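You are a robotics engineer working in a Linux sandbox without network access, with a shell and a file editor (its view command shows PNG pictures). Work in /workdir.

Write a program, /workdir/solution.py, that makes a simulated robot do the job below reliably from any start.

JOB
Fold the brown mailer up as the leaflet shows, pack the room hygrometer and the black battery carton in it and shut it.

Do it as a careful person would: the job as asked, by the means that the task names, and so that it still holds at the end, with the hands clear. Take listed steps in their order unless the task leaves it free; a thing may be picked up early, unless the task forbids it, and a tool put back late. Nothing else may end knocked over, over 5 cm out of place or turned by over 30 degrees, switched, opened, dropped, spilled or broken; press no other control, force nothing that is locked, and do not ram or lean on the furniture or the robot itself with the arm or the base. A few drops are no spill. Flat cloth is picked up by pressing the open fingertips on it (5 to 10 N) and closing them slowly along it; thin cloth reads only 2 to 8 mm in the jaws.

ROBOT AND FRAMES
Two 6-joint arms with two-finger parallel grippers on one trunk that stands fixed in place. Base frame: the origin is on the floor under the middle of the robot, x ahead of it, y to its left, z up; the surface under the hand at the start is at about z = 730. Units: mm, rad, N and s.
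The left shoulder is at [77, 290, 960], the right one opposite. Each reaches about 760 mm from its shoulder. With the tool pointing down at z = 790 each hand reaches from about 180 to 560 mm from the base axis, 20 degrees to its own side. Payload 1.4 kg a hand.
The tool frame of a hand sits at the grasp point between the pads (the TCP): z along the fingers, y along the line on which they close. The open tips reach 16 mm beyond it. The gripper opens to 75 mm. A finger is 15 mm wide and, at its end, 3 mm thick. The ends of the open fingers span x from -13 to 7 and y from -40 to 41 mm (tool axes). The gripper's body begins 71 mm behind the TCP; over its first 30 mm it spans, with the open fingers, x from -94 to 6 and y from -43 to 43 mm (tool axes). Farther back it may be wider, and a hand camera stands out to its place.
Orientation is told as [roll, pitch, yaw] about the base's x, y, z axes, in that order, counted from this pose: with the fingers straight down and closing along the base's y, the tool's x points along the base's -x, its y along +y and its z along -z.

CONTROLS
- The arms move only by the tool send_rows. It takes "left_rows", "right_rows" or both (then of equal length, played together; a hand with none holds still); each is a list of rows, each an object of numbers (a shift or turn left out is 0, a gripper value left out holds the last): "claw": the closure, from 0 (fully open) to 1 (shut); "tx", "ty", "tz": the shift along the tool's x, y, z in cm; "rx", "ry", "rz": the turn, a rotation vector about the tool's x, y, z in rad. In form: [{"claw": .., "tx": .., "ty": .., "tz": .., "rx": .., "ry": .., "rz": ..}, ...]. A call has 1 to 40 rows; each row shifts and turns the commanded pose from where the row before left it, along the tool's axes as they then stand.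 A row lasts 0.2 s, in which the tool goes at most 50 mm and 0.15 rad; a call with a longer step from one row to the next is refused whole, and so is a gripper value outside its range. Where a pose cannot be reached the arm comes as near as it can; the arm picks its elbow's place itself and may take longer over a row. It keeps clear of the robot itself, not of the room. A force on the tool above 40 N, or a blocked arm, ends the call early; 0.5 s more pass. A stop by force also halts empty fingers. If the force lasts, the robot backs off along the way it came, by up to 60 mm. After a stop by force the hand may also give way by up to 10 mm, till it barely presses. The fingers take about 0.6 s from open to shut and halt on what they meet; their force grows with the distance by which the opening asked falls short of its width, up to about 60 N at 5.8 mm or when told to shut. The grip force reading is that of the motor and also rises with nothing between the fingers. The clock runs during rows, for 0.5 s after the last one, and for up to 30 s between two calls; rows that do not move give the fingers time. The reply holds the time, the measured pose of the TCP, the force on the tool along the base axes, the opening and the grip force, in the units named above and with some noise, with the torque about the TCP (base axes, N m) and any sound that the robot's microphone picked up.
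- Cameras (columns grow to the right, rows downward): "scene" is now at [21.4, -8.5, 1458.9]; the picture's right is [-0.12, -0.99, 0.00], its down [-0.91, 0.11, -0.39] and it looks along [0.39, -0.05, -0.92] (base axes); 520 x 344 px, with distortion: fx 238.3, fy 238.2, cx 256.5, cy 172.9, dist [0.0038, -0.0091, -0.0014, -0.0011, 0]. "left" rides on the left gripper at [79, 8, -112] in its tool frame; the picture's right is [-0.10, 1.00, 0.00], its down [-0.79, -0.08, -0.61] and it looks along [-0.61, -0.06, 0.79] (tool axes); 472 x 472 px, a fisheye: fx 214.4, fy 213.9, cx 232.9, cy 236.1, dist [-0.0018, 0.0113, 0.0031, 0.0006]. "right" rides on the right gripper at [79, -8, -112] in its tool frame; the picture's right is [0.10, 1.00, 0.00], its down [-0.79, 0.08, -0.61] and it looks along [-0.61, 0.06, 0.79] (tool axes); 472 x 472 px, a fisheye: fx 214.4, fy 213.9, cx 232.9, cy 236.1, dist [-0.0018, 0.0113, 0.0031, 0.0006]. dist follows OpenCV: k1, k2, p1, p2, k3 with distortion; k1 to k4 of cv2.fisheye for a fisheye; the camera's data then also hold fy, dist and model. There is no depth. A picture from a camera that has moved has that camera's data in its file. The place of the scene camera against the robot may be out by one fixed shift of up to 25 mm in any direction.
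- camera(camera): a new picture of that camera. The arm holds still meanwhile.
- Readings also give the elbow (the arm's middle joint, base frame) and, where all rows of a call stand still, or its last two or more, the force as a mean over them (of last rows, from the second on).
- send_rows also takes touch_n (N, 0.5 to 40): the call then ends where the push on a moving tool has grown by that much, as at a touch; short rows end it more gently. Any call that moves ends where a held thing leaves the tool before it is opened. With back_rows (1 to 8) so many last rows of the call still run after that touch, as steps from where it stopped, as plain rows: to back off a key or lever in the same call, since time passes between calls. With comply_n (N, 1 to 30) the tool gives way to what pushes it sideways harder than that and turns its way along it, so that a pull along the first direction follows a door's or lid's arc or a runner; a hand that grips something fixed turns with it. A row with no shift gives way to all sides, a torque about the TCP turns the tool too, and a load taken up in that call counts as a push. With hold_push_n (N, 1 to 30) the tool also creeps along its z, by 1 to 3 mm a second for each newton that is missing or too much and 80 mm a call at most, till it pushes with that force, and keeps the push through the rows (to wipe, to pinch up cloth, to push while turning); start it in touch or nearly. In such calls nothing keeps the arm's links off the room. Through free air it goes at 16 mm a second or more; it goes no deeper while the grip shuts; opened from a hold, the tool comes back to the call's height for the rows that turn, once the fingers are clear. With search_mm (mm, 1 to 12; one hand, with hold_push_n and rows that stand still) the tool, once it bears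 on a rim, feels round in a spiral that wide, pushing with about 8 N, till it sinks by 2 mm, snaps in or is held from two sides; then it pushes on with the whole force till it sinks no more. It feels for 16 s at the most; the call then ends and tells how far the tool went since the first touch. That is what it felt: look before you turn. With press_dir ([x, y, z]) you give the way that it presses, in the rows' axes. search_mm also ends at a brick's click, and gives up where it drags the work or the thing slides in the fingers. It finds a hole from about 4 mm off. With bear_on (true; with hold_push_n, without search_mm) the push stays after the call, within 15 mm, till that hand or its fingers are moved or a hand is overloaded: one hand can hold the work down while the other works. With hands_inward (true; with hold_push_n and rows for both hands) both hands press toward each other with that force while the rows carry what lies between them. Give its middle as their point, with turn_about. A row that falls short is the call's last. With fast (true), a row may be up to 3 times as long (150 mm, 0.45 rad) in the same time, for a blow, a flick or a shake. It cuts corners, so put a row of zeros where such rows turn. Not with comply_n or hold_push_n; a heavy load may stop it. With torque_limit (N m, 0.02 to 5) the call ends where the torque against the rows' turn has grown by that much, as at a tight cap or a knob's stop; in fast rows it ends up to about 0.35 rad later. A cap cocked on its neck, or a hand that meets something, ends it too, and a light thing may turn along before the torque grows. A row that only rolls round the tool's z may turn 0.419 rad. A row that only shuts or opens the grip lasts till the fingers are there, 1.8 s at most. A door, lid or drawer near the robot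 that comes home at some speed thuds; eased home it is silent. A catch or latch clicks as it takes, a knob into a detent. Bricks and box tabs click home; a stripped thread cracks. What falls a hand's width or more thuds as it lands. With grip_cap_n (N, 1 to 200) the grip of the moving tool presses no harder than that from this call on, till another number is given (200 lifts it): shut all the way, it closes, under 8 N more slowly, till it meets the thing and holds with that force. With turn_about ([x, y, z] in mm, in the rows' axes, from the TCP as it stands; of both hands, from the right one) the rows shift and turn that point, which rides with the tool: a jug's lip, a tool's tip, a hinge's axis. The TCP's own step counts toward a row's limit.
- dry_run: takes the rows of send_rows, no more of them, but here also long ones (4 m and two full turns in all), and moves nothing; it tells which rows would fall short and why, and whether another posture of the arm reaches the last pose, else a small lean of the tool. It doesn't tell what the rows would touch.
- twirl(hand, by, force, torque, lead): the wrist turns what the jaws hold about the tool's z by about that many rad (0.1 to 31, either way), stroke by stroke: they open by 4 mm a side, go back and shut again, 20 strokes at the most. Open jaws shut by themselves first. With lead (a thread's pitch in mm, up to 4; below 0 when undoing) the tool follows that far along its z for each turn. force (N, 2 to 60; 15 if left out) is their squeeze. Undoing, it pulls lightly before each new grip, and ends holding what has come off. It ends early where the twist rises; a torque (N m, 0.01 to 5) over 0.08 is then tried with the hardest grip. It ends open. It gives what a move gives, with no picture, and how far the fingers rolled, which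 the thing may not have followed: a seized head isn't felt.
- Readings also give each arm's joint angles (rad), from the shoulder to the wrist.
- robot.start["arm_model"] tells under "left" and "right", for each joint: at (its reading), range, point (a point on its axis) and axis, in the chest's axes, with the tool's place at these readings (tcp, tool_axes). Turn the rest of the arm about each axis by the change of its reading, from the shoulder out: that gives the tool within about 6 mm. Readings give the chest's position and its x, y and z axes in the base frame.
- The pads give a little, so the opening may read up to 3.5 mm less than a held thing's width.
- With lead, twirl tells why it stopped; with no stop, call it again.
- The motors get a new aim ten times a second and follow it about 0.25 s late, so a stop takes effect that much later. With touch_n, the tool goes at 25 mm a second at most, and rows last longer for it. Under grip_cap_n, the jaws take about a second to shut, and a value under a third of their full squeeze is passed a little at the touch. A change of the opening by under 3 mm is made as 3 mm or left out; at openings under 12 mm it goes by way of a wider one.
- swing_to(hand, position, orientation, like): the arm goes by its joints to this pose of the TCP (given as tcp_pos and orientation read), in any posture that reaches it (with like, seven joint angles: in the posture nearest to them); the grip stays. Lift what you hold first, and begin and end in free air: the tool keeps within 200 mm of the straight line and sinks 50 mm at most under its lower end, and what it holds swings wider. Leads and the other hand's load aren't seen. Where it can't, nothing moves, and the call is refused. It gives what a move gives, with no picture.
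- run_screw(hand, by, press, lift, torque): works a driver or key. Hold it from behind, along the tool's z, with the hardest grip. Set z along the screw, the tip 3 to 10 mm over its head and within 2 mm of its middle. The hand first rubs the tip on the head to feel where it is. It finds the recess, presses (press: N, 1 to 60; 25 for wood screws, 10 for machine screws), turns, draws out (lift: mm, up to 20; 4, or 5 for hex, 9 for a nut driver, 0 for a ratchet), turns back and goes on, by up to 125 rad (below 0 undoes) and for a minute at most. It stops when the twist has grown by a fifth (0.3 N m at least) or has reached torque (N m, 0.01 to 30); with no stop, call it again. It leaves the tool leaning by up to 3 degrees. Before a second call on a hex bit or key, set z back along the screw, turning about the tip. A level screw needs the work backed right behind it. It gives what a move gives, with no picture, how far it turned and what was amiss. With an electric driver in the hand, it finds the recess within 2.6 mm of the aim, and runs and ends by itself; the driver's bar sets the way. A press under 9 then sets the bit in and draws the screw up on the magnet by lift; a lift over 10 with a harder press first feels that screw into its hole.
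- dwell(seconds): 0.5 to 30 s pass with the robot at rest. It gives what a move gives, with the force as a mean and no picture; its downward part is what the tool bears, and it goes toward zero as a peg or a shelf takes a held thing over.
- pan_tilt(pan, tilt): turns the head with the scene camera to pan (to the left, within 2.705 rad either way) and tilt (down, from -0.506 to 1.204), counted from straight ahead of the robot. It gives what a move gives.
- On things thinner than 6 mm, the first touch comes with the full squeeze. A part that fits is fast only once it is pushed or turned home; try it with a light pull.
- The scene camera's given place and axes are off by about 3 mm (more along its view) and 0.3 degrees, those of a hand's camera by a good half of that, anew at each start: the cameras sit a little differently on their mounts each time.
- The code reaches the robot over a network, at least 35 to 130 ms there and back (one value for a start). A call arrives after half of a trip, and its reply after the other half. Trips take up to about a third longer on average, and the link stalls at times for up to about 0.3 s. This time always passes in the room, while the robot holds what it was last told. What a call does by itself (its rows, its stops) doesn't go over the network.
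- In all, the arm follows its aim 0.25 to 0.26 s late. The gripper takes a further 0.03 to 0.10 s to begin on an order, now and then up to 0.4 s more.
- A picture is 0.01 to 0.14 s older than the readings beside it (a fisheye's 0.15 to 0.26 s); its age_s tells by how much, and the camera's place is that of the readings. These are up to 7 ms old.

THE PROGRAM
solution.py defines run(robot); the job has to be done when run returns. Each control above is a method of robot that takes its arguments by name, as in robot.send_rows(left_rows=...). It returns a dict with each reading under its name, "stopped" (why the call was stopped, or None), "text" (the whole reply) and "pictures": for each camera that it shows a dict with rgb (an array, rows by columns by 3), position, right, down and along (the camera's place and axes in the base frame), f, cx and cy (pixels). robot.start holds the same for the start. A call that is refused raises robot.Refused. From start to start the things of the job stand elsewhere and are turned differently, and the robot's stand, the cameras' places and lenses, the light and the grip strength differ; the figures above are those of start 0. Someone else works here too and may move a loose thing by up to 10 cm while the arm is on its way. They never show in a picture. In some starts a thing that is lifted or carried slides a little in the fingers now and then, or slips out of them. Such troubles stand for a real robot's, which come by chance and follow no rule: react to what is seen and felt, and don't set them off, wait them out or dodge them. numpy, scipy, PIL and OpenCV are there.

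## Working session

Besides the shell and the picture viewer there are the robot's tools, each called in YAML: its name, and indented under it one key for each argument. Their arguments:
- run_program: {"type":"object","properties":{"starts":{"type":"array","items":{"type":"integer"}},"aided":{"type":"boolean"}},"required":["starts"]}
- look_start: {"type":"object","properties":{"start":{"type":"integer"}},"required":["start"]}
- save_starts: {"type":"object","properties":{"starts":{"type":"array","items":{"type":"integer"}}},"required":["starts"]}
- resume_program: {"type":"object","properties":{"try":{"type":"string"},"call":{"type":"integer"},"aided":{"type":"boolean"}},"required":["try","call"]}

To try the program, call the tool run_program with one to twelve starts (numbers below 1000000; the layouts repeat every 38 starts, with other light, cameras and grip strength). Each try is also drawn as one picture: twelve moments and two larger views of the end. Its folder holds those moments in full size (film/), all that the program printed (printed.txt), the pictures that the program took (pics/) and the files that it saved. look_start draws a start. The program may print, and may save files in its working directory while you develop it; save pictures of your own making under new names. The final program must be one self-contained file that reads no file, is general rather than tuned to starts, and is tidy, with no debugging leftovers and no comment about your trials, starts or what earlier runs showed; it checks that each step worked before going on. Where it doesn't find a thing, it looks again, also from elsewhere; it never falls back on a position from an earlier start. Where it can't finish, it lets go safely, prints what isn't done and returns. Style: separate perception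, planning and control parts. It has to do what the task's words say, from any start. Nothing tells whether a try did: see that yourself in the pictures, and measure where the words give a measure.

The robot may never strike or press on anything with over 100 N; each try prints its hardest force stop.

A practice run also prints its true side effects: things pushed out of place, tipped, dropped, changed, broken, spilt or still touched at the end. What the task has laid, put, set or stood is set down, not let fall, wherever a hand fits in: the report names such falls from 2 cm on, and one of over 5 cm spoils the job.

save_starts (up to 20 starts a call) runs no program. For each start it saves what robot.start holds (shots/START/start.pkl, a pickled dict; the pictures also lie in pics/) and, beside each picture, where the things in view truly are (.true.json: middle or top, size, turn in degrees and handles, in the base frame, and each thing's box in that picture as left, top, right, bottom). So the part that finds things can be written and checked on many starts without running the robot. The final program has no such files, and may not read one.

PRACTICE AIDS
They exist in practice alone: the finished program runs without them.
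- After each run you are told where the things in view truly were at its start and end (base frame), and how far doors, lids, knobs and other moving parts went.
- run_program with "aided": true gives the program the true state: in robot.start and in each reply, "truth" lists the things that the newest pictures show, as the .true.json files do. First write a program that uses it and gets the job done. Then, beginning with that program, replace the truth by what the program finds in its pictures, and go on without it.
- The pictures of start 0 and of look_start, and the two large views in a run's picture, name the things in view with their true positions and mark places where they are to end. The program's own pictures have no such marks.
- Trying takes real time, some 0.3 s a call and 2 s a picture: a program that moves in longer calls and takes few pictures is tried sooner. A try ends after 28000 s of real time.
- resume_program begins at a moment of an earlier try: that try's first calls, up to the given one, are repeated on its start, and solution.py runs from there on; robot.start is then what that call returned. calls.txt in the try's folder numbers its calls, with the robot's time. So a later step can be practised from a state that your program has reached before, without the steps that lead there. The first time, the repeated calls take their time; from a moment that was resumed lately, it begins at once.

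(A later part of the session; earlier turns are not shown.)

```bash
cd /workdir; cat src/c_find.py src/d_plan.py
```

```text
from b_fit import *

# ============================================================================================
# Perception: finding the blank, the items and the free table in a view from above
# ============================================================================================


class TopView:
    """A picture laid onto a level plane, rows along x and columns along y. Its layers are the
    warmth, the greenness and the lightness of each cell, counted from the table's."""

    def __init__(self, camera, rgb, corner, cell, shape):
        self.corner, self.cell, self.eye = vec(*corner), cell, camera.position
        pixels = camera.project(grid(self.corner, cell * X, cell * Y, *shape))
        logs = np.log(sample(cv2.GaussianBlur(rgb.astype(np.float32), (0, 0), 0.6), pixels) + 4)
        red, green, blue = logs.transpose(2, 0, 1)
        layers = np.dstack([red - blue, green - (red + blue) / 2, logs.mean(2)])
        lit = layers[layers[..., 2] >= np.percentile(layers[..., 2], 50)]
        self.layers = layers - np.median(lit[lit[:, 0] >= np.percentile(lit[:, 0], 40)], axis=0)

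    def place(self, row, column):
        return self.corner[:2] + self.cell * vec(row, column)

    def cells(self, points):
        return (points - self.corner[:2]) / self.cell

    def bare(self):
        """Cells that have the colour of wood or card."""
        warmth, green, light = cv2.GaussianBlur(self.layers, (0, 0), 0.7).transpose(2, 0, 1)
        return (np.abs(warmth - 0.08) < 0.28) & (np.abs(green) < 0.12) & (light > -0.9)


def paint(image, outline, colour, cell):
    """Fills an outline, given in mm from the image's middle."""
    corners = np.round((np.array(outline)[:, ::-1] / cell + len(image) // 2) * 16).astype(np.int32)
    return cv2.fillPoly(image, [corners], colour, cv2.LINE_AA, 4)


def flat_turn(angle):
    return about(UP, angle)[:2, :2]


def blank_guesses(top, count=4):
    """Likely poses (x, y, yaw) of the flat blank: it is darker than the table, its creases more so."""
    bare = cv2.erode(top.bare().astype(np.float32), np.ones((3, 3)))
    light = top.layers[..., 2]
    local = cv2.GaussianBlur(light * bare, (0, 0), 10 / top.cell) / (cv2.GaussianBlur(bare, (0, 0), 10 / top.cell) + 1e-3)
    detail, size, found = np.tanh((light - local) / 0.04) * bare, 2 * int(350 / top.cell) + 1, []
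    for yaw in range(-180, 180, 3):
        drawing = np.zeros((size, size), np.uint8)
        for _, outline in PANELS.values():
            paint(drawing, np.array(outline) @ flat_turn(yaw).T, 200, top.cell)
        for name in FOLDS:
            outline = PANELS[name][1]
            paint(drawing, np.array([outline[0], outline[-1]]) @ flat_turn(yaw).T, 255, top.cell)
        shade = -drawing.astype(np.float32)
        kernel = cv2.GaussianBlur(shade, (0, 0), 2.5 / top.cell) - cv2.GaussianBlur(shade, (0, 0), 10 / top.cell)
        match = cv2.filter2D(detail, -1, kernel, borderType=cv2.BORDER_CONSTANT)
        found.append((match.max(), *top.place(*np.unravel_index(match.argmax(), match.shape)), yaw))
    guesses = []
    for _, x, y, yaw in sorted(found, reverse=True):
        if all(np.hypot(x - a, y - b) > 30 or abs(wrapped(yaw - c)) > 10 for a, b, c in guesses):
            guesses.append((x, y, yaw))
    return guesses[:count]


class Item:
    """A thing to pack: its size, its colour and the printed patch on its face, as top view layers."""

    WEIGHTS = np.float32([1, 2.5, 0.35])

    def __init__(self, name, size, colour, patch, patch_colour):
        self.name, self.size, self.colour, self.patch, self.patch_colour = name, size, colour, patch, patch_colour

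    def drawing(self, yaw, skew, cell, printed):
        """The item from above; skew is how far its foot seems to lie from its top."""
        def corners(half, low, high):
            return np.array([(-half, low), (half, low), (half, high), (-half, high)]) @ flat_turn(yaw).T

        def cover(outline):
            return paint(np.zeros((size, size), np.uint8), outline, 255, cell)[..., None] / np.float32(255)

        size, (width, length, _) = 2 * int(62 / cell) + 1, self.size
        face = corners(width / 2 - cell / 2, cell / 2 - length / 2, length / 2 - cell / 2)
        whole = cv2.convexHull(np.float32([*face, *(face + skew)]))[:, 0]
        image = cover(whole) * np.float32(self.colour)
        if printed:
            image += cover(corners(*self.patch)) * (np.float32(self.patch_colour) - np.float32(self.colour))
        return cv2.GaussianBlur(image * self.WEIGHTS, (0, 0), 2 / cell)

    def find(self, top, yaws, printed=True, allowed=None):
        """The best match in a top view at the height of the item's face: score (0 to 1), x, y, yaw."""
        middle = top.place(*(vec(*top.layers.shape[:2]) / 2))
        skew = (top.eye[:2] - middle) * self.size[2] / (top.eye[2] - TABLE_Z)
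        image = np.clip(top.layers, (-0.5, -0.2, -1), (0.7, 0.2, 0.4)).astype(np.float32) * self.WEIGHTS
        size = len(self.drawing(0, skew, top.cell, printed))
        window = cv2.getStructuringElement(cv2.MORPH_ELLIPSE, (size, size)).astype(np.float32)
        window /= window.sum()
        variance = (cv2.filter2D(image**2, -1, window) - cv2.filter2D(image, -1, window) ** 2).sum(2)
        best = (-1.0, *middle, 0.0)
        for yaw in yaws:
            drawing = self.drawing(yaw, skew, top.cell, printed)
            drawing -= (drawing * window[..., None]).sum((0, 1))
            kernel = drawing * window[..., None] / np.sqrt((drawing**2 * window[..., None]).sum())
            match = sum(cv2.filter2D(image[..., k], -1, kernel[..., k]) for k in range(3)) / np.sqrt(variance + 0.004)
            match = match if allowed is None else np.where(allowed, match, -1)
            best = max(best, (float(match.max()), *top.place(*np.unravel_index(match.argmax(), match.shape)), yaw))
        return best


HYGROMETER = Item("room hygrometer", (54, 78, 20), (-0.42, -0.07, 0.2), (21, -12, 33), (-0.42, 0.06, -0.1))
CARTON = Item("black battery carton", (52, 60, 17), (-0.45, -0.08, -0.8), (25, 13, 29), (0.6, 0.04, -0.25))


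class Table:
    """The table's front edge, and how far each spot lies from anything that stands on the table."""

    def __init__(self, top, outline):
        self.top = top
        bare = cv2.morphologyEx(top.bare().astype(np.uint8), cv2.MORPH_CLOSE, np.ones((2, 2)))
        labels = cv2.connectedComponents(cv2.morphologyEx(bare, cv2.MORPH_OPEN, np.ones((3, 3))))[1]
        free = labels == 1 + np.bincount(labels.ravel(), minlength=2)[1:].argmax()
        middle = free[:, free.shape[1] // 3:-free.shape[1] // 3]
        first = int((middle.mean(1) > 0.5).argmax())
        self.edge = min(top.place(first, 0)[0], outline[:, 0].min() + 15)
        free[:first + 4] = True
        inside, outside = (cv2.distanceTransform(np.uint8(mask), cv2.DIST_L2, 5) for mask in (free, ~free))
        self.distance = top.cell * (inside - outside)

    def room(self, points):
        cells = np.clip(np.round(self.top.cells(points)).astype(int), 0, np.array(self.distance.shape) - 1)
        return self.distance[cells[..., 0], cells[..., 1]]
from c_find import *

# ============================================================================================
# Planning: hand poses in the box frame, and where on the table the box should lie
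# ============================================================================================

OPEN = 75.0
TIP = vec(1, 0, 16)
NO_FORCE = np.zeros(3)
TRUNK_X, TRUNK_Z = 144.0, (781.0, 859.0)
HAND_BALLS = np.array([(21, 10, 22, 9), (-97, 14, -23, 11), (-102, -47, -80, 12), (-101, 37, -85, 8),
                       (-55, -57, -89, 8), (-4, -57, -74, 11), (13, 50, -52, 7), (109, 37, -104, 2),
                       (107, 3, -132, 15), (-58, -50, -170, 12), (-60, 63, -163, 18), (-120, 28, -192, 18),
                       (-44, 0, -166, 30), (-44, 0, -201, 36)], float)


class Key:
    """A keyframe: the tool's point `tip` at p with these axes, pushing with `force`, the jaws at `gap`.
    What is left out stays. The way there is straight, or by the joints with swing."""

    def __init__(self, p=None, axes=None, force=None, gap=None, tip=None, rows=None, pace=20, swing=False):
        self.p, self.axes, self.force, self.gap, self.tip = p, axes, force, gap, tip
        self.rows, self.pace, self.swing = rows, pace, swing


def hover(p, axes, tip=TIP):
    """A pose in free air with the jaws open."""
    return Key(p, axes, NO_FORCE, OPEN, tip, swing=True)


def at(hand, u, v, z):
    """A point on this hand's side of the box."""
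    return vec(-SIDE[hand] * u, v, z)


def sided(hand, yaw, out=0.0, lean_v=0.0):
    """Like tool, mirrored for the left hand; out leans the hand away from the middle of the box."""
    return tool(-SIDE[hand] * yaw, SIDE[hand] * out, lean_v)


def finger(axes, gap, toward, x=5):
    """The end of the finger that lies toward a direction, as a point of the tool."""
    return vec(x, np.sign(axes[:, 1] @ toward) * gap / 2, 16)


def turned(p, axes, pivot, rotation, force=None):
    return Key(pivot + rotation @ (p - pivot), rotation @ axes, force)


def push_on(name, folds, angle, u, v):
    """The point behind a panel at this fold angle where a fingertip pushes it, and the push's way."""
    folds = {**folds, name: angle}
    return on_panel(name, folds, u, v, -4.5), panel_frames(folds)[0][INDEX[name]][:, 2]


def front_point(u, height, angle, off=0.0):
    return on_panel("F", {"F": angle}, u, -HALF_WIDTH - height, off)


def pinch_axes(hand, lean):
    """The jaws across the front wall's free edge, leaning toward the lid."""
    return about(-X, lean) @ sided(hand, 90, 15)


def front_grip(hand, v=-HALF_WIDTH, z=28):
    return Key(at(hand, 72, v, z), sided(hand, 90, 28), tip=TIP)


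def front_ear_key(hand, folds, angle, force=0.0, height=22):
    p, way = push_on(hand[0] + "fe", folds, angle, *at(hand, EAR_U + 45, -HALF_WIDTH - height, 0)[:2])
    return Key(p, sided(hand, np.interp(angle, (0, 180), (-55, 90)), 22), force * way, tip=TIP)


def back_ear_key(hand, folds, angle, force=0.0):
    p, way = push_on(hand[0] + "be", folds, angle, *at(hand, EAR_U + 40, HALF_WIDTH + 25, 0)[:2])
    return Key(p, sided(hand, 0, np.interp(angle, (90, 170), (48, 25))), force * way, tip=TIP)


def back_ear_grip(hand, folds, lean):
    p = on_panel(hand[0] + "be", folds, *at(hand, EAR_U + 42, HALF_WIDTH + 24, 0)[:2])
    return Key(p, sided(hand, 0, -3, lean), tip=vec(-2, 0, 6))


def wall_grip(hand, v=-8.0, z=14.0):
    return Key(at(hand, 104.5, v, z), sided(hand, 0, 0, 21), tip=TIP)


def rolled_folds(hand, angle):
    """The three creases of a side wall when its inner wall has turned by this angle."""
    outer, top = np.interp(angle, (0, 50, 104), (0, 36, 90)), np.interp(angle, (0, 50, 104, 195, 270), (0, 7, 7, 95, 90))
    return {hand[0] + "o": outer, hand[0] + "t": top, hand[0] + "i": angle - outer - top}


def roll_key(hand, angle):
    """The inner finger rolls the side wall over the ears; in the end the outer finger backs it."""
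    folds, name = rolled_folds(hand, angle), hand[0] + "i"
    p, way = on_panel(name, folds, *at(hand, 226, -8, 0)[:2], -1.4), panel_frames(folds)[0][INDEX[name]][:, 2]
    gap, out = np.interp(angle, (50, 110), (0, 64)), 45
    if angle >= 170:
        span = at(hand, 110, -8, 18) - p
        gap, out = min(OPEN, norm(span)), deg(np.arctan2(-span[2], abs(span[0]))) * np.interp(angle, (235, 265), (1, 0))
    force = np.interp(angle, (0, 100, 125, 180, 240), (1, 2, 4, 5, 0))
    return Key(p, sided(hand, 0, out, 21), force * way, gap, vec(0, -SIDE[hand] * gap / 2, 16), rows=3)


def set_down_key(hand, out, z):
    return Key(at(hand, 42, 0, z), sided(hand, 90, out), tip=TIP)


def lid_grip(hand, folds):
    return Key(on_panel("L", folds, *at(hand, 72, 241, 0)[:2]), sided(hand, 90, 45), tip=TIP)


def wing_key(hand, folds, angle, force=0.0):
    p, way = push_on(hand[0] + "w", folds, angle, *at(hand, WING_U + 42, 214, 0)[:2])
    axes = sided(hand, np.interp(angle, (0, 60, 170), (70, 60, 0)), np.interp(angle, (0, 90, 170), (45, 40, 15)),
                 np.interp(angle, (60, 160), (0, 48)))
    return Key(p, axes, force * way, tip=TIP)


def tuck_point(lid, tuck, u, out, off=-CARD / 2):
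    """A point on the tuck flap, so far out from its crease; the lid's angle counts from upright."""
    return on_panel("T", {"B": 90, "L": lid, "T": tuck}, u, HALF_WIDTH + WALL + LID + out, off)


def crease_key(hand, lid, tuck, force=0.0, gap=0.0):
    """The tuck flap in the jaws, turned about its crease."""
    p, axes = tuck_point(lid, tuck, -30 * SIDE[hand], 36), sided(hand, 90, 40)
    return Key(p, about(X, lid + tuck) @ axes, force * unit(vec(p[0], HALF_WIDTH, 0) - p), gap,
               finger(axes, max(gap, CARD), Y))


def wedge_key(hand, lid, tuck, lean, slack=0.0, force=0.0):
    """One fingertip on the tuck flap; the other is `slack` behind the lid."""
    upright, p = sided(hand, 90, np.interp(lid, (20, 70), (45, 25))), tuck_point(lid, tuck, 0, 40)
    across, behind = about(X, lean) @ Y, about(X, lid) @ Y
    gap = min(OPEN, (tuck_point(lid, 0, 0, 0) - p) @ behind / (across @ behind) + slack)
    return Key(p, about(X, lean) @ upright, -force * UP, gap, finger(upright, gap, -Y), rows=2)


def outline_points(names, step=15):
    """Points along the outlines of these panels as they lie flat."""
    outlines = [np.array(PANELS[name][1], float) for name in names]
    return np.concatenate([np.linspace(a, b, int(norm(b - a) / step) + 2)
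                           for outline in outlines for a, b in zip(outline, np.roll(outline, 1, 0))])


def placed(points, place):
    return points @ flat_turn(place[2]).T + place[:2]


BLANK = outline_points(NAMES)
SIDE_WALLS = outline_points(["base", "lo", "li", "ro", "ri"])
BOX_AND_WINGS = np.r_[outline_points(["base"]), [(-152, HALF_WIDTH), (152, HALF_WIDTH)]]


def hand_balls(hand, tcp, axes):
    return tcp + HAND_BALLS[:, :3] @ (axes * vec(1, SIDE[hand], 1)).T, HAND_BALLS[:, 3]


def ease(belief, place, hand, key):
    """How far a pose is from the arm's limits and from the trunk, in mm, with the box at this place."""
    box = about(UP, place[2])
    axes = box @ key.axes
    tcp = vec(*place[:2], TABLE_Z) + box @ key.p - axes @ key.tip
    q = solve_joints(hand, tcp, axes)
    q = None if q is None else belief.joints_for(hand, tcp, axes, q)
    if q is None:
        return -100.0
    centres, radii = hand_balls(hand, *chain(hand, q)[:2])
    ahead, past = centres[:, 0] - TRUNK_X, np.maximum(centres[:, 2] - TRUNK_Z[1], TRUNK_Z[0] - centres[:, 2])
    trunk = np.hypot(np.maximum(ahead, 0), np.maximum(past, 0)) + np.minimum(np.maximum(ahead, past), 0) - radii
    return min(200 * joint_margin(q), trunk.min())


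class Needs:
    """What a step asks of the box's place: poses within easy reach, room around the footprint,
    and the table under the points that are pressed on."""

    def __init__(self, poses, footprint, pressed, room=20.0):
        self.poses, self.footprint, self.pressed, self.room = poses, footprint, np.array(pressed, float), room

    def table_cost(self, table, place):
        room = table.room(placed(self.footprint, place)).min()
        overhang = table.edge + 12 - placed(self.pressed, place)[:, 0].min()
        return 12 * max(0, 1 - room / self.room) + 1.5 * max(0, 4 - room) + 2 * max(0, overhang)

    def reach_cost(self, belief, place):
        least = min(ease(belief, place, hand, key) for hand, key in self.poses)
        return 0.6 * max(0, 30 - least) + 3 * max(0, 10 - least)

    def cost(self, table, belief, place):
        return self.table_cost(table, place) + self.reach_cost(belief, place)

    def best_place(self, table, belief, yaws):
        """The cost and the place (x, y, yaw) of the best choice; near and square places are preferred."""
        here, choices = belief.place, []
        for place in (vec(x, y, yaw) for x in range(280, 450, 10) for y in range(-140, 141, 20) for yaw in yaws):
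            effort = 0.02 * norm(place[:2] - here[:2]) + 0.04 * abs(wrapped(place[2] - here[2])) + 0.1 * abs(place[2] + 90)
            choices.append((effort + self.table_cost(table, place), place))
        best = np.inf, here
        for cost, place in sorted(choices, key=lambda choice: choice[0]):
            if cost >= best[0]:
                break
            best = min(best, (cost + self.reach_cost(belief, place), place), key=lambda choice: choice[0])
        return best


BASE_CORNERS = [(u, v) for u in (-HALF_LENGTH, HALF_LENGTH) for v in (-HALF_WIDTH, HALF_WIDTH)]
EARS_IN = dict(lfe=90, rfe=90, lbe=90, rbe=90)


def pinch_needs(hand):
    start, end = pinch_axes(hand, -4), pinch_axes(hand, 40)
    poses = [Key(at(hand, 70, -144, 10), start, tip=finger(start, OPEN, -Y)),
             Key(front_point(70 * -SIDE[hand], 51, 133), end, tip=TIP)]
    return Needs([(hand, key) for key in poses], BLANK, [at(hand, 70, -144, 0)[:2]])


def ear_needs(hand):
    poses = [(OTHER[hand], front_grip(OTHER[hand], -76, 60)), (hand, front_ear_key(hand, {"F": 90}, -20)),
             (hand, back_ear_key(hand, {}, 25)), (hand, back_ear_key(hand, {}, 168))]
    grip = front_grip(OTHER[hand])
    overfolded = turned(grip.p, grip.axes, -HALF_WIDTH * Y, about(-X, 44))
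    return Needs(poses + [(OTHER[hand], Key(overfolded.p, overfolded.axes, tip=TIP))], BLANK, BASE_CORNERS)


def raise_needs():
    poses = []
    for hand in SIDE:
        grip = back_ear_grip(hand, EARS_IN, 4)
        raised = turned(grip.p, grip.axes, HALF_WIDTH * Y, about(X, 42))
        poses += [(hand, grip), (hand, Key(raised.p, raised.axes, tip=grip.tip))]
    return Needs(poses, BLANK, BASE_CORNERS)


def roll_needs():
    poses = [(hand, key) for hand in SIDE for key in (wall_grip(hand), *(roll_key(hand, a) for a in (20, 120, 200)))]
    return Needs(poses, SIDE_WALLS, BASE_CORNERS)


def shut_needs():
    folds = {"B": 90}
    poses = [(hand, key) for hand in SIDE for key in (
        set_down_key(hand, 10, 100), lid_grip(hand, folds), wing_key(hand, folds, 170), crease_key(hand, 6, 66))]
    return Needs(poses, BOX_AND_WINGS, BASE_CORNERS, room=80.0)


def grasp_choice(belief, hand, item, spot):
    """The tool's axes, its outward lean and the width to be gripped for an item at spot (u, v, yaw)."""
    choices = []
    for quarter in range(4):
        width = item.size[quarter % 2]
        for out in (10, 0, 20, 30) if width < OPEN - 12 else ():
            axes = about(UP, spot[2] + 90 * quarter + 90 * SIDE[hand]) @ sided(hand, 90, out)
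            keys = [Key(vec(*spot[:2], z), axes, tip=TIP) for z in (0, 70)]
            least = min(ease(belief, belief.place, hand, key) for key in keys)
            centres, radii = hand_balls(hand, keys[0].p - axes @ TIP, axes)
            room = (norm(centres[:, None, :2] - BOX_AND_WINGS[-2:], axis=2) - radii[:, None]).min()
            choices.append((min(least, 40) + min(room, 25) - 0.4 * abs(out - 10) - 0.8 * width, axes, out, width))
    return max(choices, key=lambda choice: choice[0])[1:]
```

```bash
cd /workdir; cat src/e_control.py src/dev.py solution.py
```

```text
from d_plan import *

# ============================================================================================
# Control: keyframes in the box frame, played on soft joints
# ============================================================================================

JOINT_STIFFNESS = vec(78, 75, 75, 15, 13, 10)
JOINT_PLAY = vec(0.004, 0.020, 0.015, 0.012, 0.011, 0.009)


class Trouble(Exception):
    """A step did not go as planned."""


class Arm:
    """What one arm has been told. Its command leads the wanted joint angles by the bend that the
    wanted force causes and by the friction's dead band."""

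    def __init__(self, hand, reply):
        self.hand, self.gap, self.tip = hand, OPEN, TIP
        self.restart(*read_pose(reply, hand))

    def restart(self, p, axes):
        self.command = p, axes
        self.q = self.wanted = self.loaded = solve_joints(self.hand, p, axes)
        self.drift, self.bias, self.force = np.zeros(6), np.zeros(6), NO_FORCE

    def lead(self, q, force, tip):
        p, axes, points, joints = chain(self.hand, q)
        loaded = q + self.bias + np.cross(joints, p + axes @ tip - points) @ force / 1000 / JOINT_STIFFNESS
        self.drift = np.clip(self.drift + (loaded - self.loaded) / 0.002, -1, 1)
        self.wanted, self.loaded, self.force, self.tip = q, loaded, force, tip
        return chain(self.hand, loaded + self.drift * JOINT_PLAY)[:2]

    def rows_needed(self, p, axes):
        return max(norm(p - self.command[0]) / 49, norm(rotvec_of(self.command[1].T @ axes)) / 0.147)

    def rows_to(self, p, axes, gap, count):
        start, start_axes = self.command
        spin, rows = rotvec_of(start_axes.T @ axes) / count, []
        for k in range(count):
            shift = (start_axes @ turn(spin * k)).T @ (p - start) / count / 10
            rows.append(dict(zip(("tx", "ty", "tz", "rx", "ry", "rz", "claw"), map(float, [*shift, *spin, np.clip(1 - gap / OPEN, 0, 1)]))))
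        self.command, self.gap = (p, axes), gap
        return rows


class Rig:
    """The robot, with what is believed about it and about the box."""

    def __init__(self, robot):
        self.robot, self.reply, self.belief = robot, robot.start, Belief()
        self.arms = {hand: Arm(hand, robot.start) for hand in SIDE}

    def in_box(self, hand, q, tip):
        p, axes = self.belief.true_pose(hand, q)
        return self.belief.axes.T @ (p + axes @ tip - self.belief.origin), self.belief.axes.T @ axes

    def where(self, hand, tip=None):
        arm = self.arms[hand]
        return self.in_box(hand, arm.q, arm.tip if tip is None else tip)

    def aim(self, hand, tip=None):
        arm = self.arms[hand]
        return self.in_box(hand, arm.wanted, arm.tip if tip is None else tip)

    def gap(self, hand):
        return self.reply[hand + "_finger_gap"]

    def torque(self, hand):
        return self.belief.axes.T @ self.reply[hand + "_wrist_torque"]

    def joints(self, hand, p, axes, tip=TIP):
        axes = self.belief.axes @ axes
        return self.belief.joints_for(hand, self.belief.origin + self.belief.axes @ p - axes @ tip, axes,
                                      self.arms[hand].wanted)

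    def plan(self, hand, keys):
        """One state of the arm for each row: joints, force, tip and gap."""
        arm, states = self.arms[hand], []
        q, force, tip, gap = arm.wanted, arm.force, arm.tip, arm.gap

        def reach(p, axes):
            joints = self.joints(hand, p, axes, tip)
            if joint_margin(joints) < 0:
                raise Trouble(f"the {hand} hand cannot reach {np.round(p)}")
            return joints

        for key in keys:
            tip = tip if key.tip is None else vec(*key.tip)
            p, axes = self.in_box(hand, q, tip)
            shift = np.zeros(3) if key.p is None else vec(*key.p) - p
            spin = np.zeros(3) if key.axes is None else rotvec_of(axes.T @ key.axes)
            push = np.zeros(3) if key.force is None else self.belief.axes @ vec(*key.force) - force
            widen = 0 if key.gap is None else key.gap - gap
            stride = reach(p + shift, axes @ turn(spin)) - q
            count = key.rows or int(np.ceil(max(0.1, norm(shift) / (35 if key.swing else key.pace), norm(spin) / 0.12,
                                                norm(push) / 5, np.abs(stride).max() / 0.12)))
            for t in np.arange(1, count + 1) / count:
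                joints = q + stride * t if key.swing else reach(p + shift * t, axes @ turn(spin * t))
                states.append((joints, force + push * t, tip, gap + widen * t))
            q, force, gap = q + stride, force + push, gap + widen
        return states

    def play(self, keys, rest=1, carrying=False, **options):
        """Plays keyframes for one or both hands, then rests for some rows. Card that slides in the
        jaws ends a call early; unless something is being carried, the rest is then played on."""
        plans = {hand: self.plan(hand, keys[hand]) for hand in keys}
        for hand in keys:
            if any(key.swing for key in keys[hand]):
                self.arms[hand].bias, self.belief.residue[hand] = np.zeros(6), np.zeros(6)
        k, length = 0, max(map(len, plans.values())) + rest
        while k < length:
            rows, played = {hand: [] for hand in plans}, []
            while k < length and len(played) < 32:
                states = {hand: plan[min(k, len(plan) - 1)] for hand, plan in plans.items()}
                goals = {hand: self.arms[hand].lead(*states[hand][:3]) for hand in plans}
                count = int(np.ceil(max(0.1, *(self.arms[hand].rows_needed(*goals[hand]) for hand in plans))))
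                for hand in plans:
                    rows[hand] += self.arms[hand].rows_to(*goals[hand], states[hand][3], count)
                k += 1
                played += [k] * count
            stop = self.send(rows, options)
            if not stop:
                continue
            for hand, arm in self.arms.items():
                if hand in keys or self.reply["stopped"]:
                    arm.command = read_pose(self.reply, hand)
            if carrying or "left the tool" not in stop:
                for hand in keys:
                    self.arms[hand].restart(*read_pose(self.reply, hand))
                raise Trouble(stop)
            k, options = min(played[int(re.search(r"\d+", stop).group()) - 1], length - 1), {}
            plans = {hand: plans.get(hand) or self.plan(hand, [Key()]) for hand in SIDE}

    def send(self, rows, options):
        """Returns why the rows were cut short, if they were."""
        self.read(self.robot.send_rows(**{hand + "_rows": rows[hand] for hand in rows}, **options))
        return self.reply["stopped"] or ("a pose was out of reach" if "out of reach" in self.reply["text"] else None)

    def read(self, reply):
        self.reply = reply
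        for hand, arm in self.arms.items():
            q = solve_joints(hand, *read_pose(reply, hand))
            arm.q = arm.wanted if q is None else q

    def move(self, hand, *keys, **options):
        self.play({hand: keys}, **options)

    def trim(self, hand, *keys, **options):
        """Moves on from rest in free air, making up for what the arm now lags."""
        arm = self.arms[hand]
        arm.bias = arm.bias + 0.8 * np.clip(arm.wanted - arm.q, -0.02, 0.02)
        self.move(hand, *(keys or [Key()]), **options)

    def view(self, name, picture=None):
        picture = picture or self.robot.camera(camera=name)["pictures"][name]
        if name not in SIDE:
            return View(picture)
        tcp, axes = read_pose(self.reply, name)
        mount = self.belief.mount
        if mount[name] is None and self.gap(name) > OPEN - 0.6:
            mount[name] = mount_offset(picture, tcp, axes)
        return View(picture, tcp, 0.0 if mount[name] is None else axes @ mount[name])

    def look(self, name, options=({},), picture=None):
        """Updates the belief from a picture. Each option is another guess at some of the folds."""
        view = self.view(name, picture)
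        q = self.arms[name].q if name in SIDE else None
        noise = 0.3 if q is None else 1 + norm(self.arms[name].force) / 10
        rows, covariance = self.belief.prior(name, q, noise)
        fits = []
        for option in options:
            guess = rows @ self.belief.mean
            guess[[9 + FOLDS.index(fold) for fold in option]] = list(option.values())
            fits.append((Fit(view, guess, covariance), option))
        fit, option = max(fits, key=lambda pair: pair[0].score())
        if fit.quality > 0.33:
            self.belief.mean[[self.belief.FOLD[FOLDS.index(fold)] for fold in option]] = list(option.values())
            self.belief.take(name, q, fit, noise)
        return fit

"""development hooks: logging against the truth, marks, offline check"""
import os,sys,glob,pickle,traceback,linecache
from d_control import *
import d_control
sys.path.insert(0,'/workdir/dev');import coll
OFF=bool(os.environ.get('OFF'))
np.set_printoptions(precision=1,suppress=True,linewidth=200)
SHORT={'front wall':'F','back wall':'B','lid':'L','tuck flap':'T'}
for a,b in (('left','l'),('right','r')):
    SHORT.update({a+' front ear':b+'fe',a+' back ear':b+'be',a+' outer wall':b+'o',a+' wall top':b+'t',a+' inner wall':b+'i',a+' lid wing':b+'w'})
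KNOWN='time_s,left_tcp_pos,left_orientation,left_force,left_mean force,left_wrist_torque,left_finger_gap,left_finger_force,left_joint angles,left_elbow,chest position,chest axes'.split(',')+['head pan, tilt']
def f3(v): return ','.join(f'{x:.0f}' for x in v).replace('-0,','0,')
def say(*a): print(*a) if OFF else print(*a,file=open('log.txt','a'))
def site():
    fr=[f for f in traceback.extract_stack() if os.path.basename(f.filename) in('e_steps.py','solution.py','x.py')]
    return f'{fr[-1].name[:9]}:{fr[-1].lineno}' if fr else ''
def draw(view,x,scale=2):
    folds=folds_of(x);ev=Evidence(view,x,folds,2);cam=view.placed(x);R,t=panel_frames(folds)
    im=cv2.resize(view.rgb[...,::-1],None,fx=scale,fy=scale,interpolation=cv2.INTER_CUBIC)
    for i,f,rr in zip(ev.strokes,ev.flat,ev.likeness):
        uv=(cam.project(np.array([f-STROKE_HALF[i]*.4,f+STROKE_HALF[i]*.4])@R[STROKE_PANEL[i]].T+t[STROKE_PANEL[i]])+.5)*scale-.5;v=rr[3:6].max()
        cv2.line(im,*(tuple(np.round(a*16).astype(int)) for a in uv),(255,0,0) if v==UNSEEN else (0,200,0) if v>.4 else (0,0,255),1,cv2.LINE_AA,4)
    return im
def hand_points(gap):
    P=[];L=[]
    for z in (-71,-86,-101,-130,-160):
        for a in np.arange(16)*np.pi/8:
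            c,n=np.cos(a),np.sin(a);m=max(abs(c),abs(n))**(.6 if z>-110 else 0);P.append((-44+(50 if z>-110 else 38)*c/m,(43 if z>-110 else 38)*n/m,z));L.append('body')
    for x in np.linspace(-85,0,5):
        for y in (-25,0,25): P.append((x,y,-71));L.append('body')
    for t in np.linspace(0,1,7): P.append((-10+t*95,0,-150+t*30));L.append('cam')
    for d in np.array(np.meshgrid(*[(-13,13)]*3)).reshape(3,-1).T: P.append(vec(88,0,-120)+d);L.append('cam')
    for z in (-20,-32,-45,-58):
        for x in np.linspace(6,max(-5+(z-16)*1.0,-85),5):
            for sg in(-1,1):
                for th in (0,min(3+.23*(16-z),44-gap/2) ): P.append((x,sg*(gap/2+th),z));L.append('fin')
    return np.array(P,float),np.array(L)
OUT={n:np.array(PANELS[n][1],np.float32) for n in NAMES}
def clearance(p,R,gap,folds,skip=()):
    P,L=hand_points(gap);W=p+P@R.T;T,S=panel_frames(folds);best=(W[:,2].min(),L[W[:,2].argmin()],'table')
    for k,n in enumerate(NAMES):
        loc=(W-S[k])@T[k]
        for i in np.flatnonzero(np.abs(loc[:,2])<12):
            if n in skip and L[i]=='fin': continue
            d=np.hypot(max(0,-cv2.pointPolygonTest(OUT[n],(float(loc[i,0]),float(loc[i,1])),True)),loc[i,2])-1.4
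            if d<best[0]: best=(d,L[i],n)
    return best
class Dev(Rig):
    cheat=False;skip=()
    def __init__(s,robot,src=None):
        if src:
            s.__dict__.update(pickle.load(open(glob.glob(f'/workdir/runs/{src[0]:03d}_*')[0]+f'/state{src[1]}.pkl','rb')));s.robot=robot;s.pics=[];return
        Rig.__init__(s,robot);s.n=0;s.pics=[];s.ang={};s.things={};s.shown={};s.tb=None;s.truth(robot.start)
    def seed(s):
        s.belief.mean[:3]=*s.tb['centre'][:2],rad(s.tb['yaw']);s.belief.disturb(3,1)
        if not OFF:
            for c in('left','right','scene'): s.look(c,picture=s.robot.start['pictures'][c])
    def mark(s,tag=''):
        if OFF: return
        d={k:v for k,v in s.__dict__.items() if k not in('robot','pics')};d['reply']={k:v for k,v in s.reply.items() if k!='pictures'}
        pickle.dump(d,open(f'state{s.n}.pkl','wb'));say('== mark',s.n,tag)
    def truth(s,r):
        for t in r.get('truth') or []:
            s.things[t['name']]=t
            if t['name']=='brown mailer': s.tb=t
            elif 'now' in t and t['name'].startswith('brown'): s.ang[SHORT[t['name'][13:]]]=t['now']
        for e,w in (('fe','F'),('be','B')):
            got=[t for t in r.get('truth') or [] if 'now' in t]
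            names={SHORT.get(t['name'][13:]):t for t in got}
            for k in ('l'+e,'r'+e):
                if w not in names and k in names and abs(names[k]['now']-90)<12 and 'axis' in names[k]: s.ang[w]=round(deg(np.arctan2(abs(names[k]['axis'][2]),np.hypot(*names[k]['axis'][:2]))),1)
    def state(s):
        if not s.tb: return ''
        b=s.belief.axes.T@(np.array(s.tb['centre'])-s.belief.origin);new={k:round(v) for k,v in s.ang.items()}
        o=f" box{b[0]:.0f},{b[1]:.0f},{b[2]:.0f},y{s.tb['yaw']-deg(s.belief.mean[2]):.0f}"+(f",t{s.tb['tilt']} " if s.tb['tilt'] else ' ')+' '.join(f'{k}={v}' for k,v in sorted(new.items()) if v!=s.shown.get(k,0));s.shown=new;return o
    def play(s,keys,**kw):
        s.clear=vec(999,999,999);s.pan=(99,'','');lead=Arm.lead
        def spy(arm,*a):
            o=lead(arm,*a);qc={h:A.loaded+A.drift*JOINT_PLAY for h,A in s.arms.items()}
            s.clear=np.minimum(s.clear,[coll.dbody(arm.hand,qc[arm.hand]),coll.darm(qc['left'],qc['right']),100*joint_margin(qc[arm.hand])])
            if OFF: s.pan=min(s.pan,clearance(*s.in_box(arm.hand,a[0],np.zeros(3)),arm.gap,s.belief.folds,s.skip))
            return o
        Arm.lead=spy
        try: Rig.play(s,keys,**kw)
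        finally: Arm.lead=lead
    def send(s,rows,options):
        if OFF:
            for A in s.arms.values(): A.q=A.wanted
            if min(s.clear*vec(1,1,2))<float(os.environ.get('CL',15)): say(site(),'clear',f3(s.clear),*(f3(s.where(h)[0]) for h in rows))
            if s.pan[0]<float(os.environ.get('PC',6)): say(site(),'PANEL',round(s.pan[0]),*s.pan[1:],*(f3(s.where(h)[0]) for h in rows))
            return
        s.n+=1;s.hands=list(rows);s.at=site();return Rig.send(s,rows,options)
    def read(s,r):
        Rig.read(s,r);s.truth(r);o=f'{s.n} {s.at}'
        note=[l[:70] for l in r['text'].split('\n') if not (l.split(':')[0].replace('right','left') in KNOWN or 'joints allow' in l or 'stops so far' in l)]
        for h in s.hands:
            (p,R),(p1,R1)=s.where(h),s.aim(h);a=deg(rotvec_of(R@R1.T))
            o+=f" {h[0]} {f3(p)} e{f3(p-p1)}"+(f" r{f3(a)}" if norm(a)>2 else '')+f" F{f3(s.belief.axes.T@r[h+'_force'])} g{r[h+'_finger_gap']:.0f}"+(f"/{r[h+'_finger_force']:.0f}" if r[h+'_finger_force']>2 else '')
        say(o+s.state(),f'CLEAR {f3(s.clear)}' if min(s.clear)<8 else '',note or '')
    def view(s,name,picture=None):
        if picture is None:
            r=s.robot.camera(camera=name);s.n+=1;s.truth(r);picture=r['pictures'][name]
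        s.v=Rig.view(s,name,picture)
        pickle.dump(dict(name=name,pic=picture,reply={k:v for k,v in s.reply.items() if k!='pictures'},belief=s.belief,arms=s.arms,ang=s.ang,tb=s.tb,things=s.things),open(f'pic{s.n:03d}{name[0]}.pkl','wb'));return s.v
    def look(s,name,options=({},),picture=None):
        if OFF: return None
        sd=np.sqrt(np.diag(s.belief.covariance))[s.belief.FOLD];fit=Rig.look(s,name,options,picture);f=s.belief.folds
        say(f"{s.n} LOOK {name[0]} q{fit.quality:.2f} c{fit.cost:.0f} n{len(fit.found)}"+(f" tip {f3(s.where(name)[0])}" if name in SIDE else '')+s.state(),*(f'{k}~{f[k]:.0f}({s.ang.get(k,0):.0f})' for k,d in zip(FOLDS,sd) if d>2.5 or abs(f[k]-s.ang.get(k,f[k]))>2.5))
        cv2.imwrite(f'fit{s.n:03d}{name[0]}.png',draw(s.v,fit.x))
        if s.cheat:
            for k,v in s.ang.items(): s.belief.expect(1,**{k:v})
        return fit
class Fake:
    def __init__(s,c=(400,0),yaw=-90):
        s.start=pickle.load(open('/workdir/shots/0/start.pkl','rb'));s.start['truth']=[dict(name='brown mailer',centre=[*c,731],yaw=yaw,tilt=0)]
def guard(f):
    def run(robot):
        try: f(robot)
        except Exception as e: say('EXC',repr(e)[:200],[f'{f.name}:{f.lineno}' for f in traceback.extract_tb(e.__traceback__)[1:]])
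    return run
import sys; sys.path.insert(0,'/workdir/src')
from x import *
@guard
def run(robot):
    s=Dev(robot,(72,219))
    push_home(s,'right')
    s.move('right',park(s,'right'))
    if not OFF: s.read(robot.dwell(seconds=20))
```

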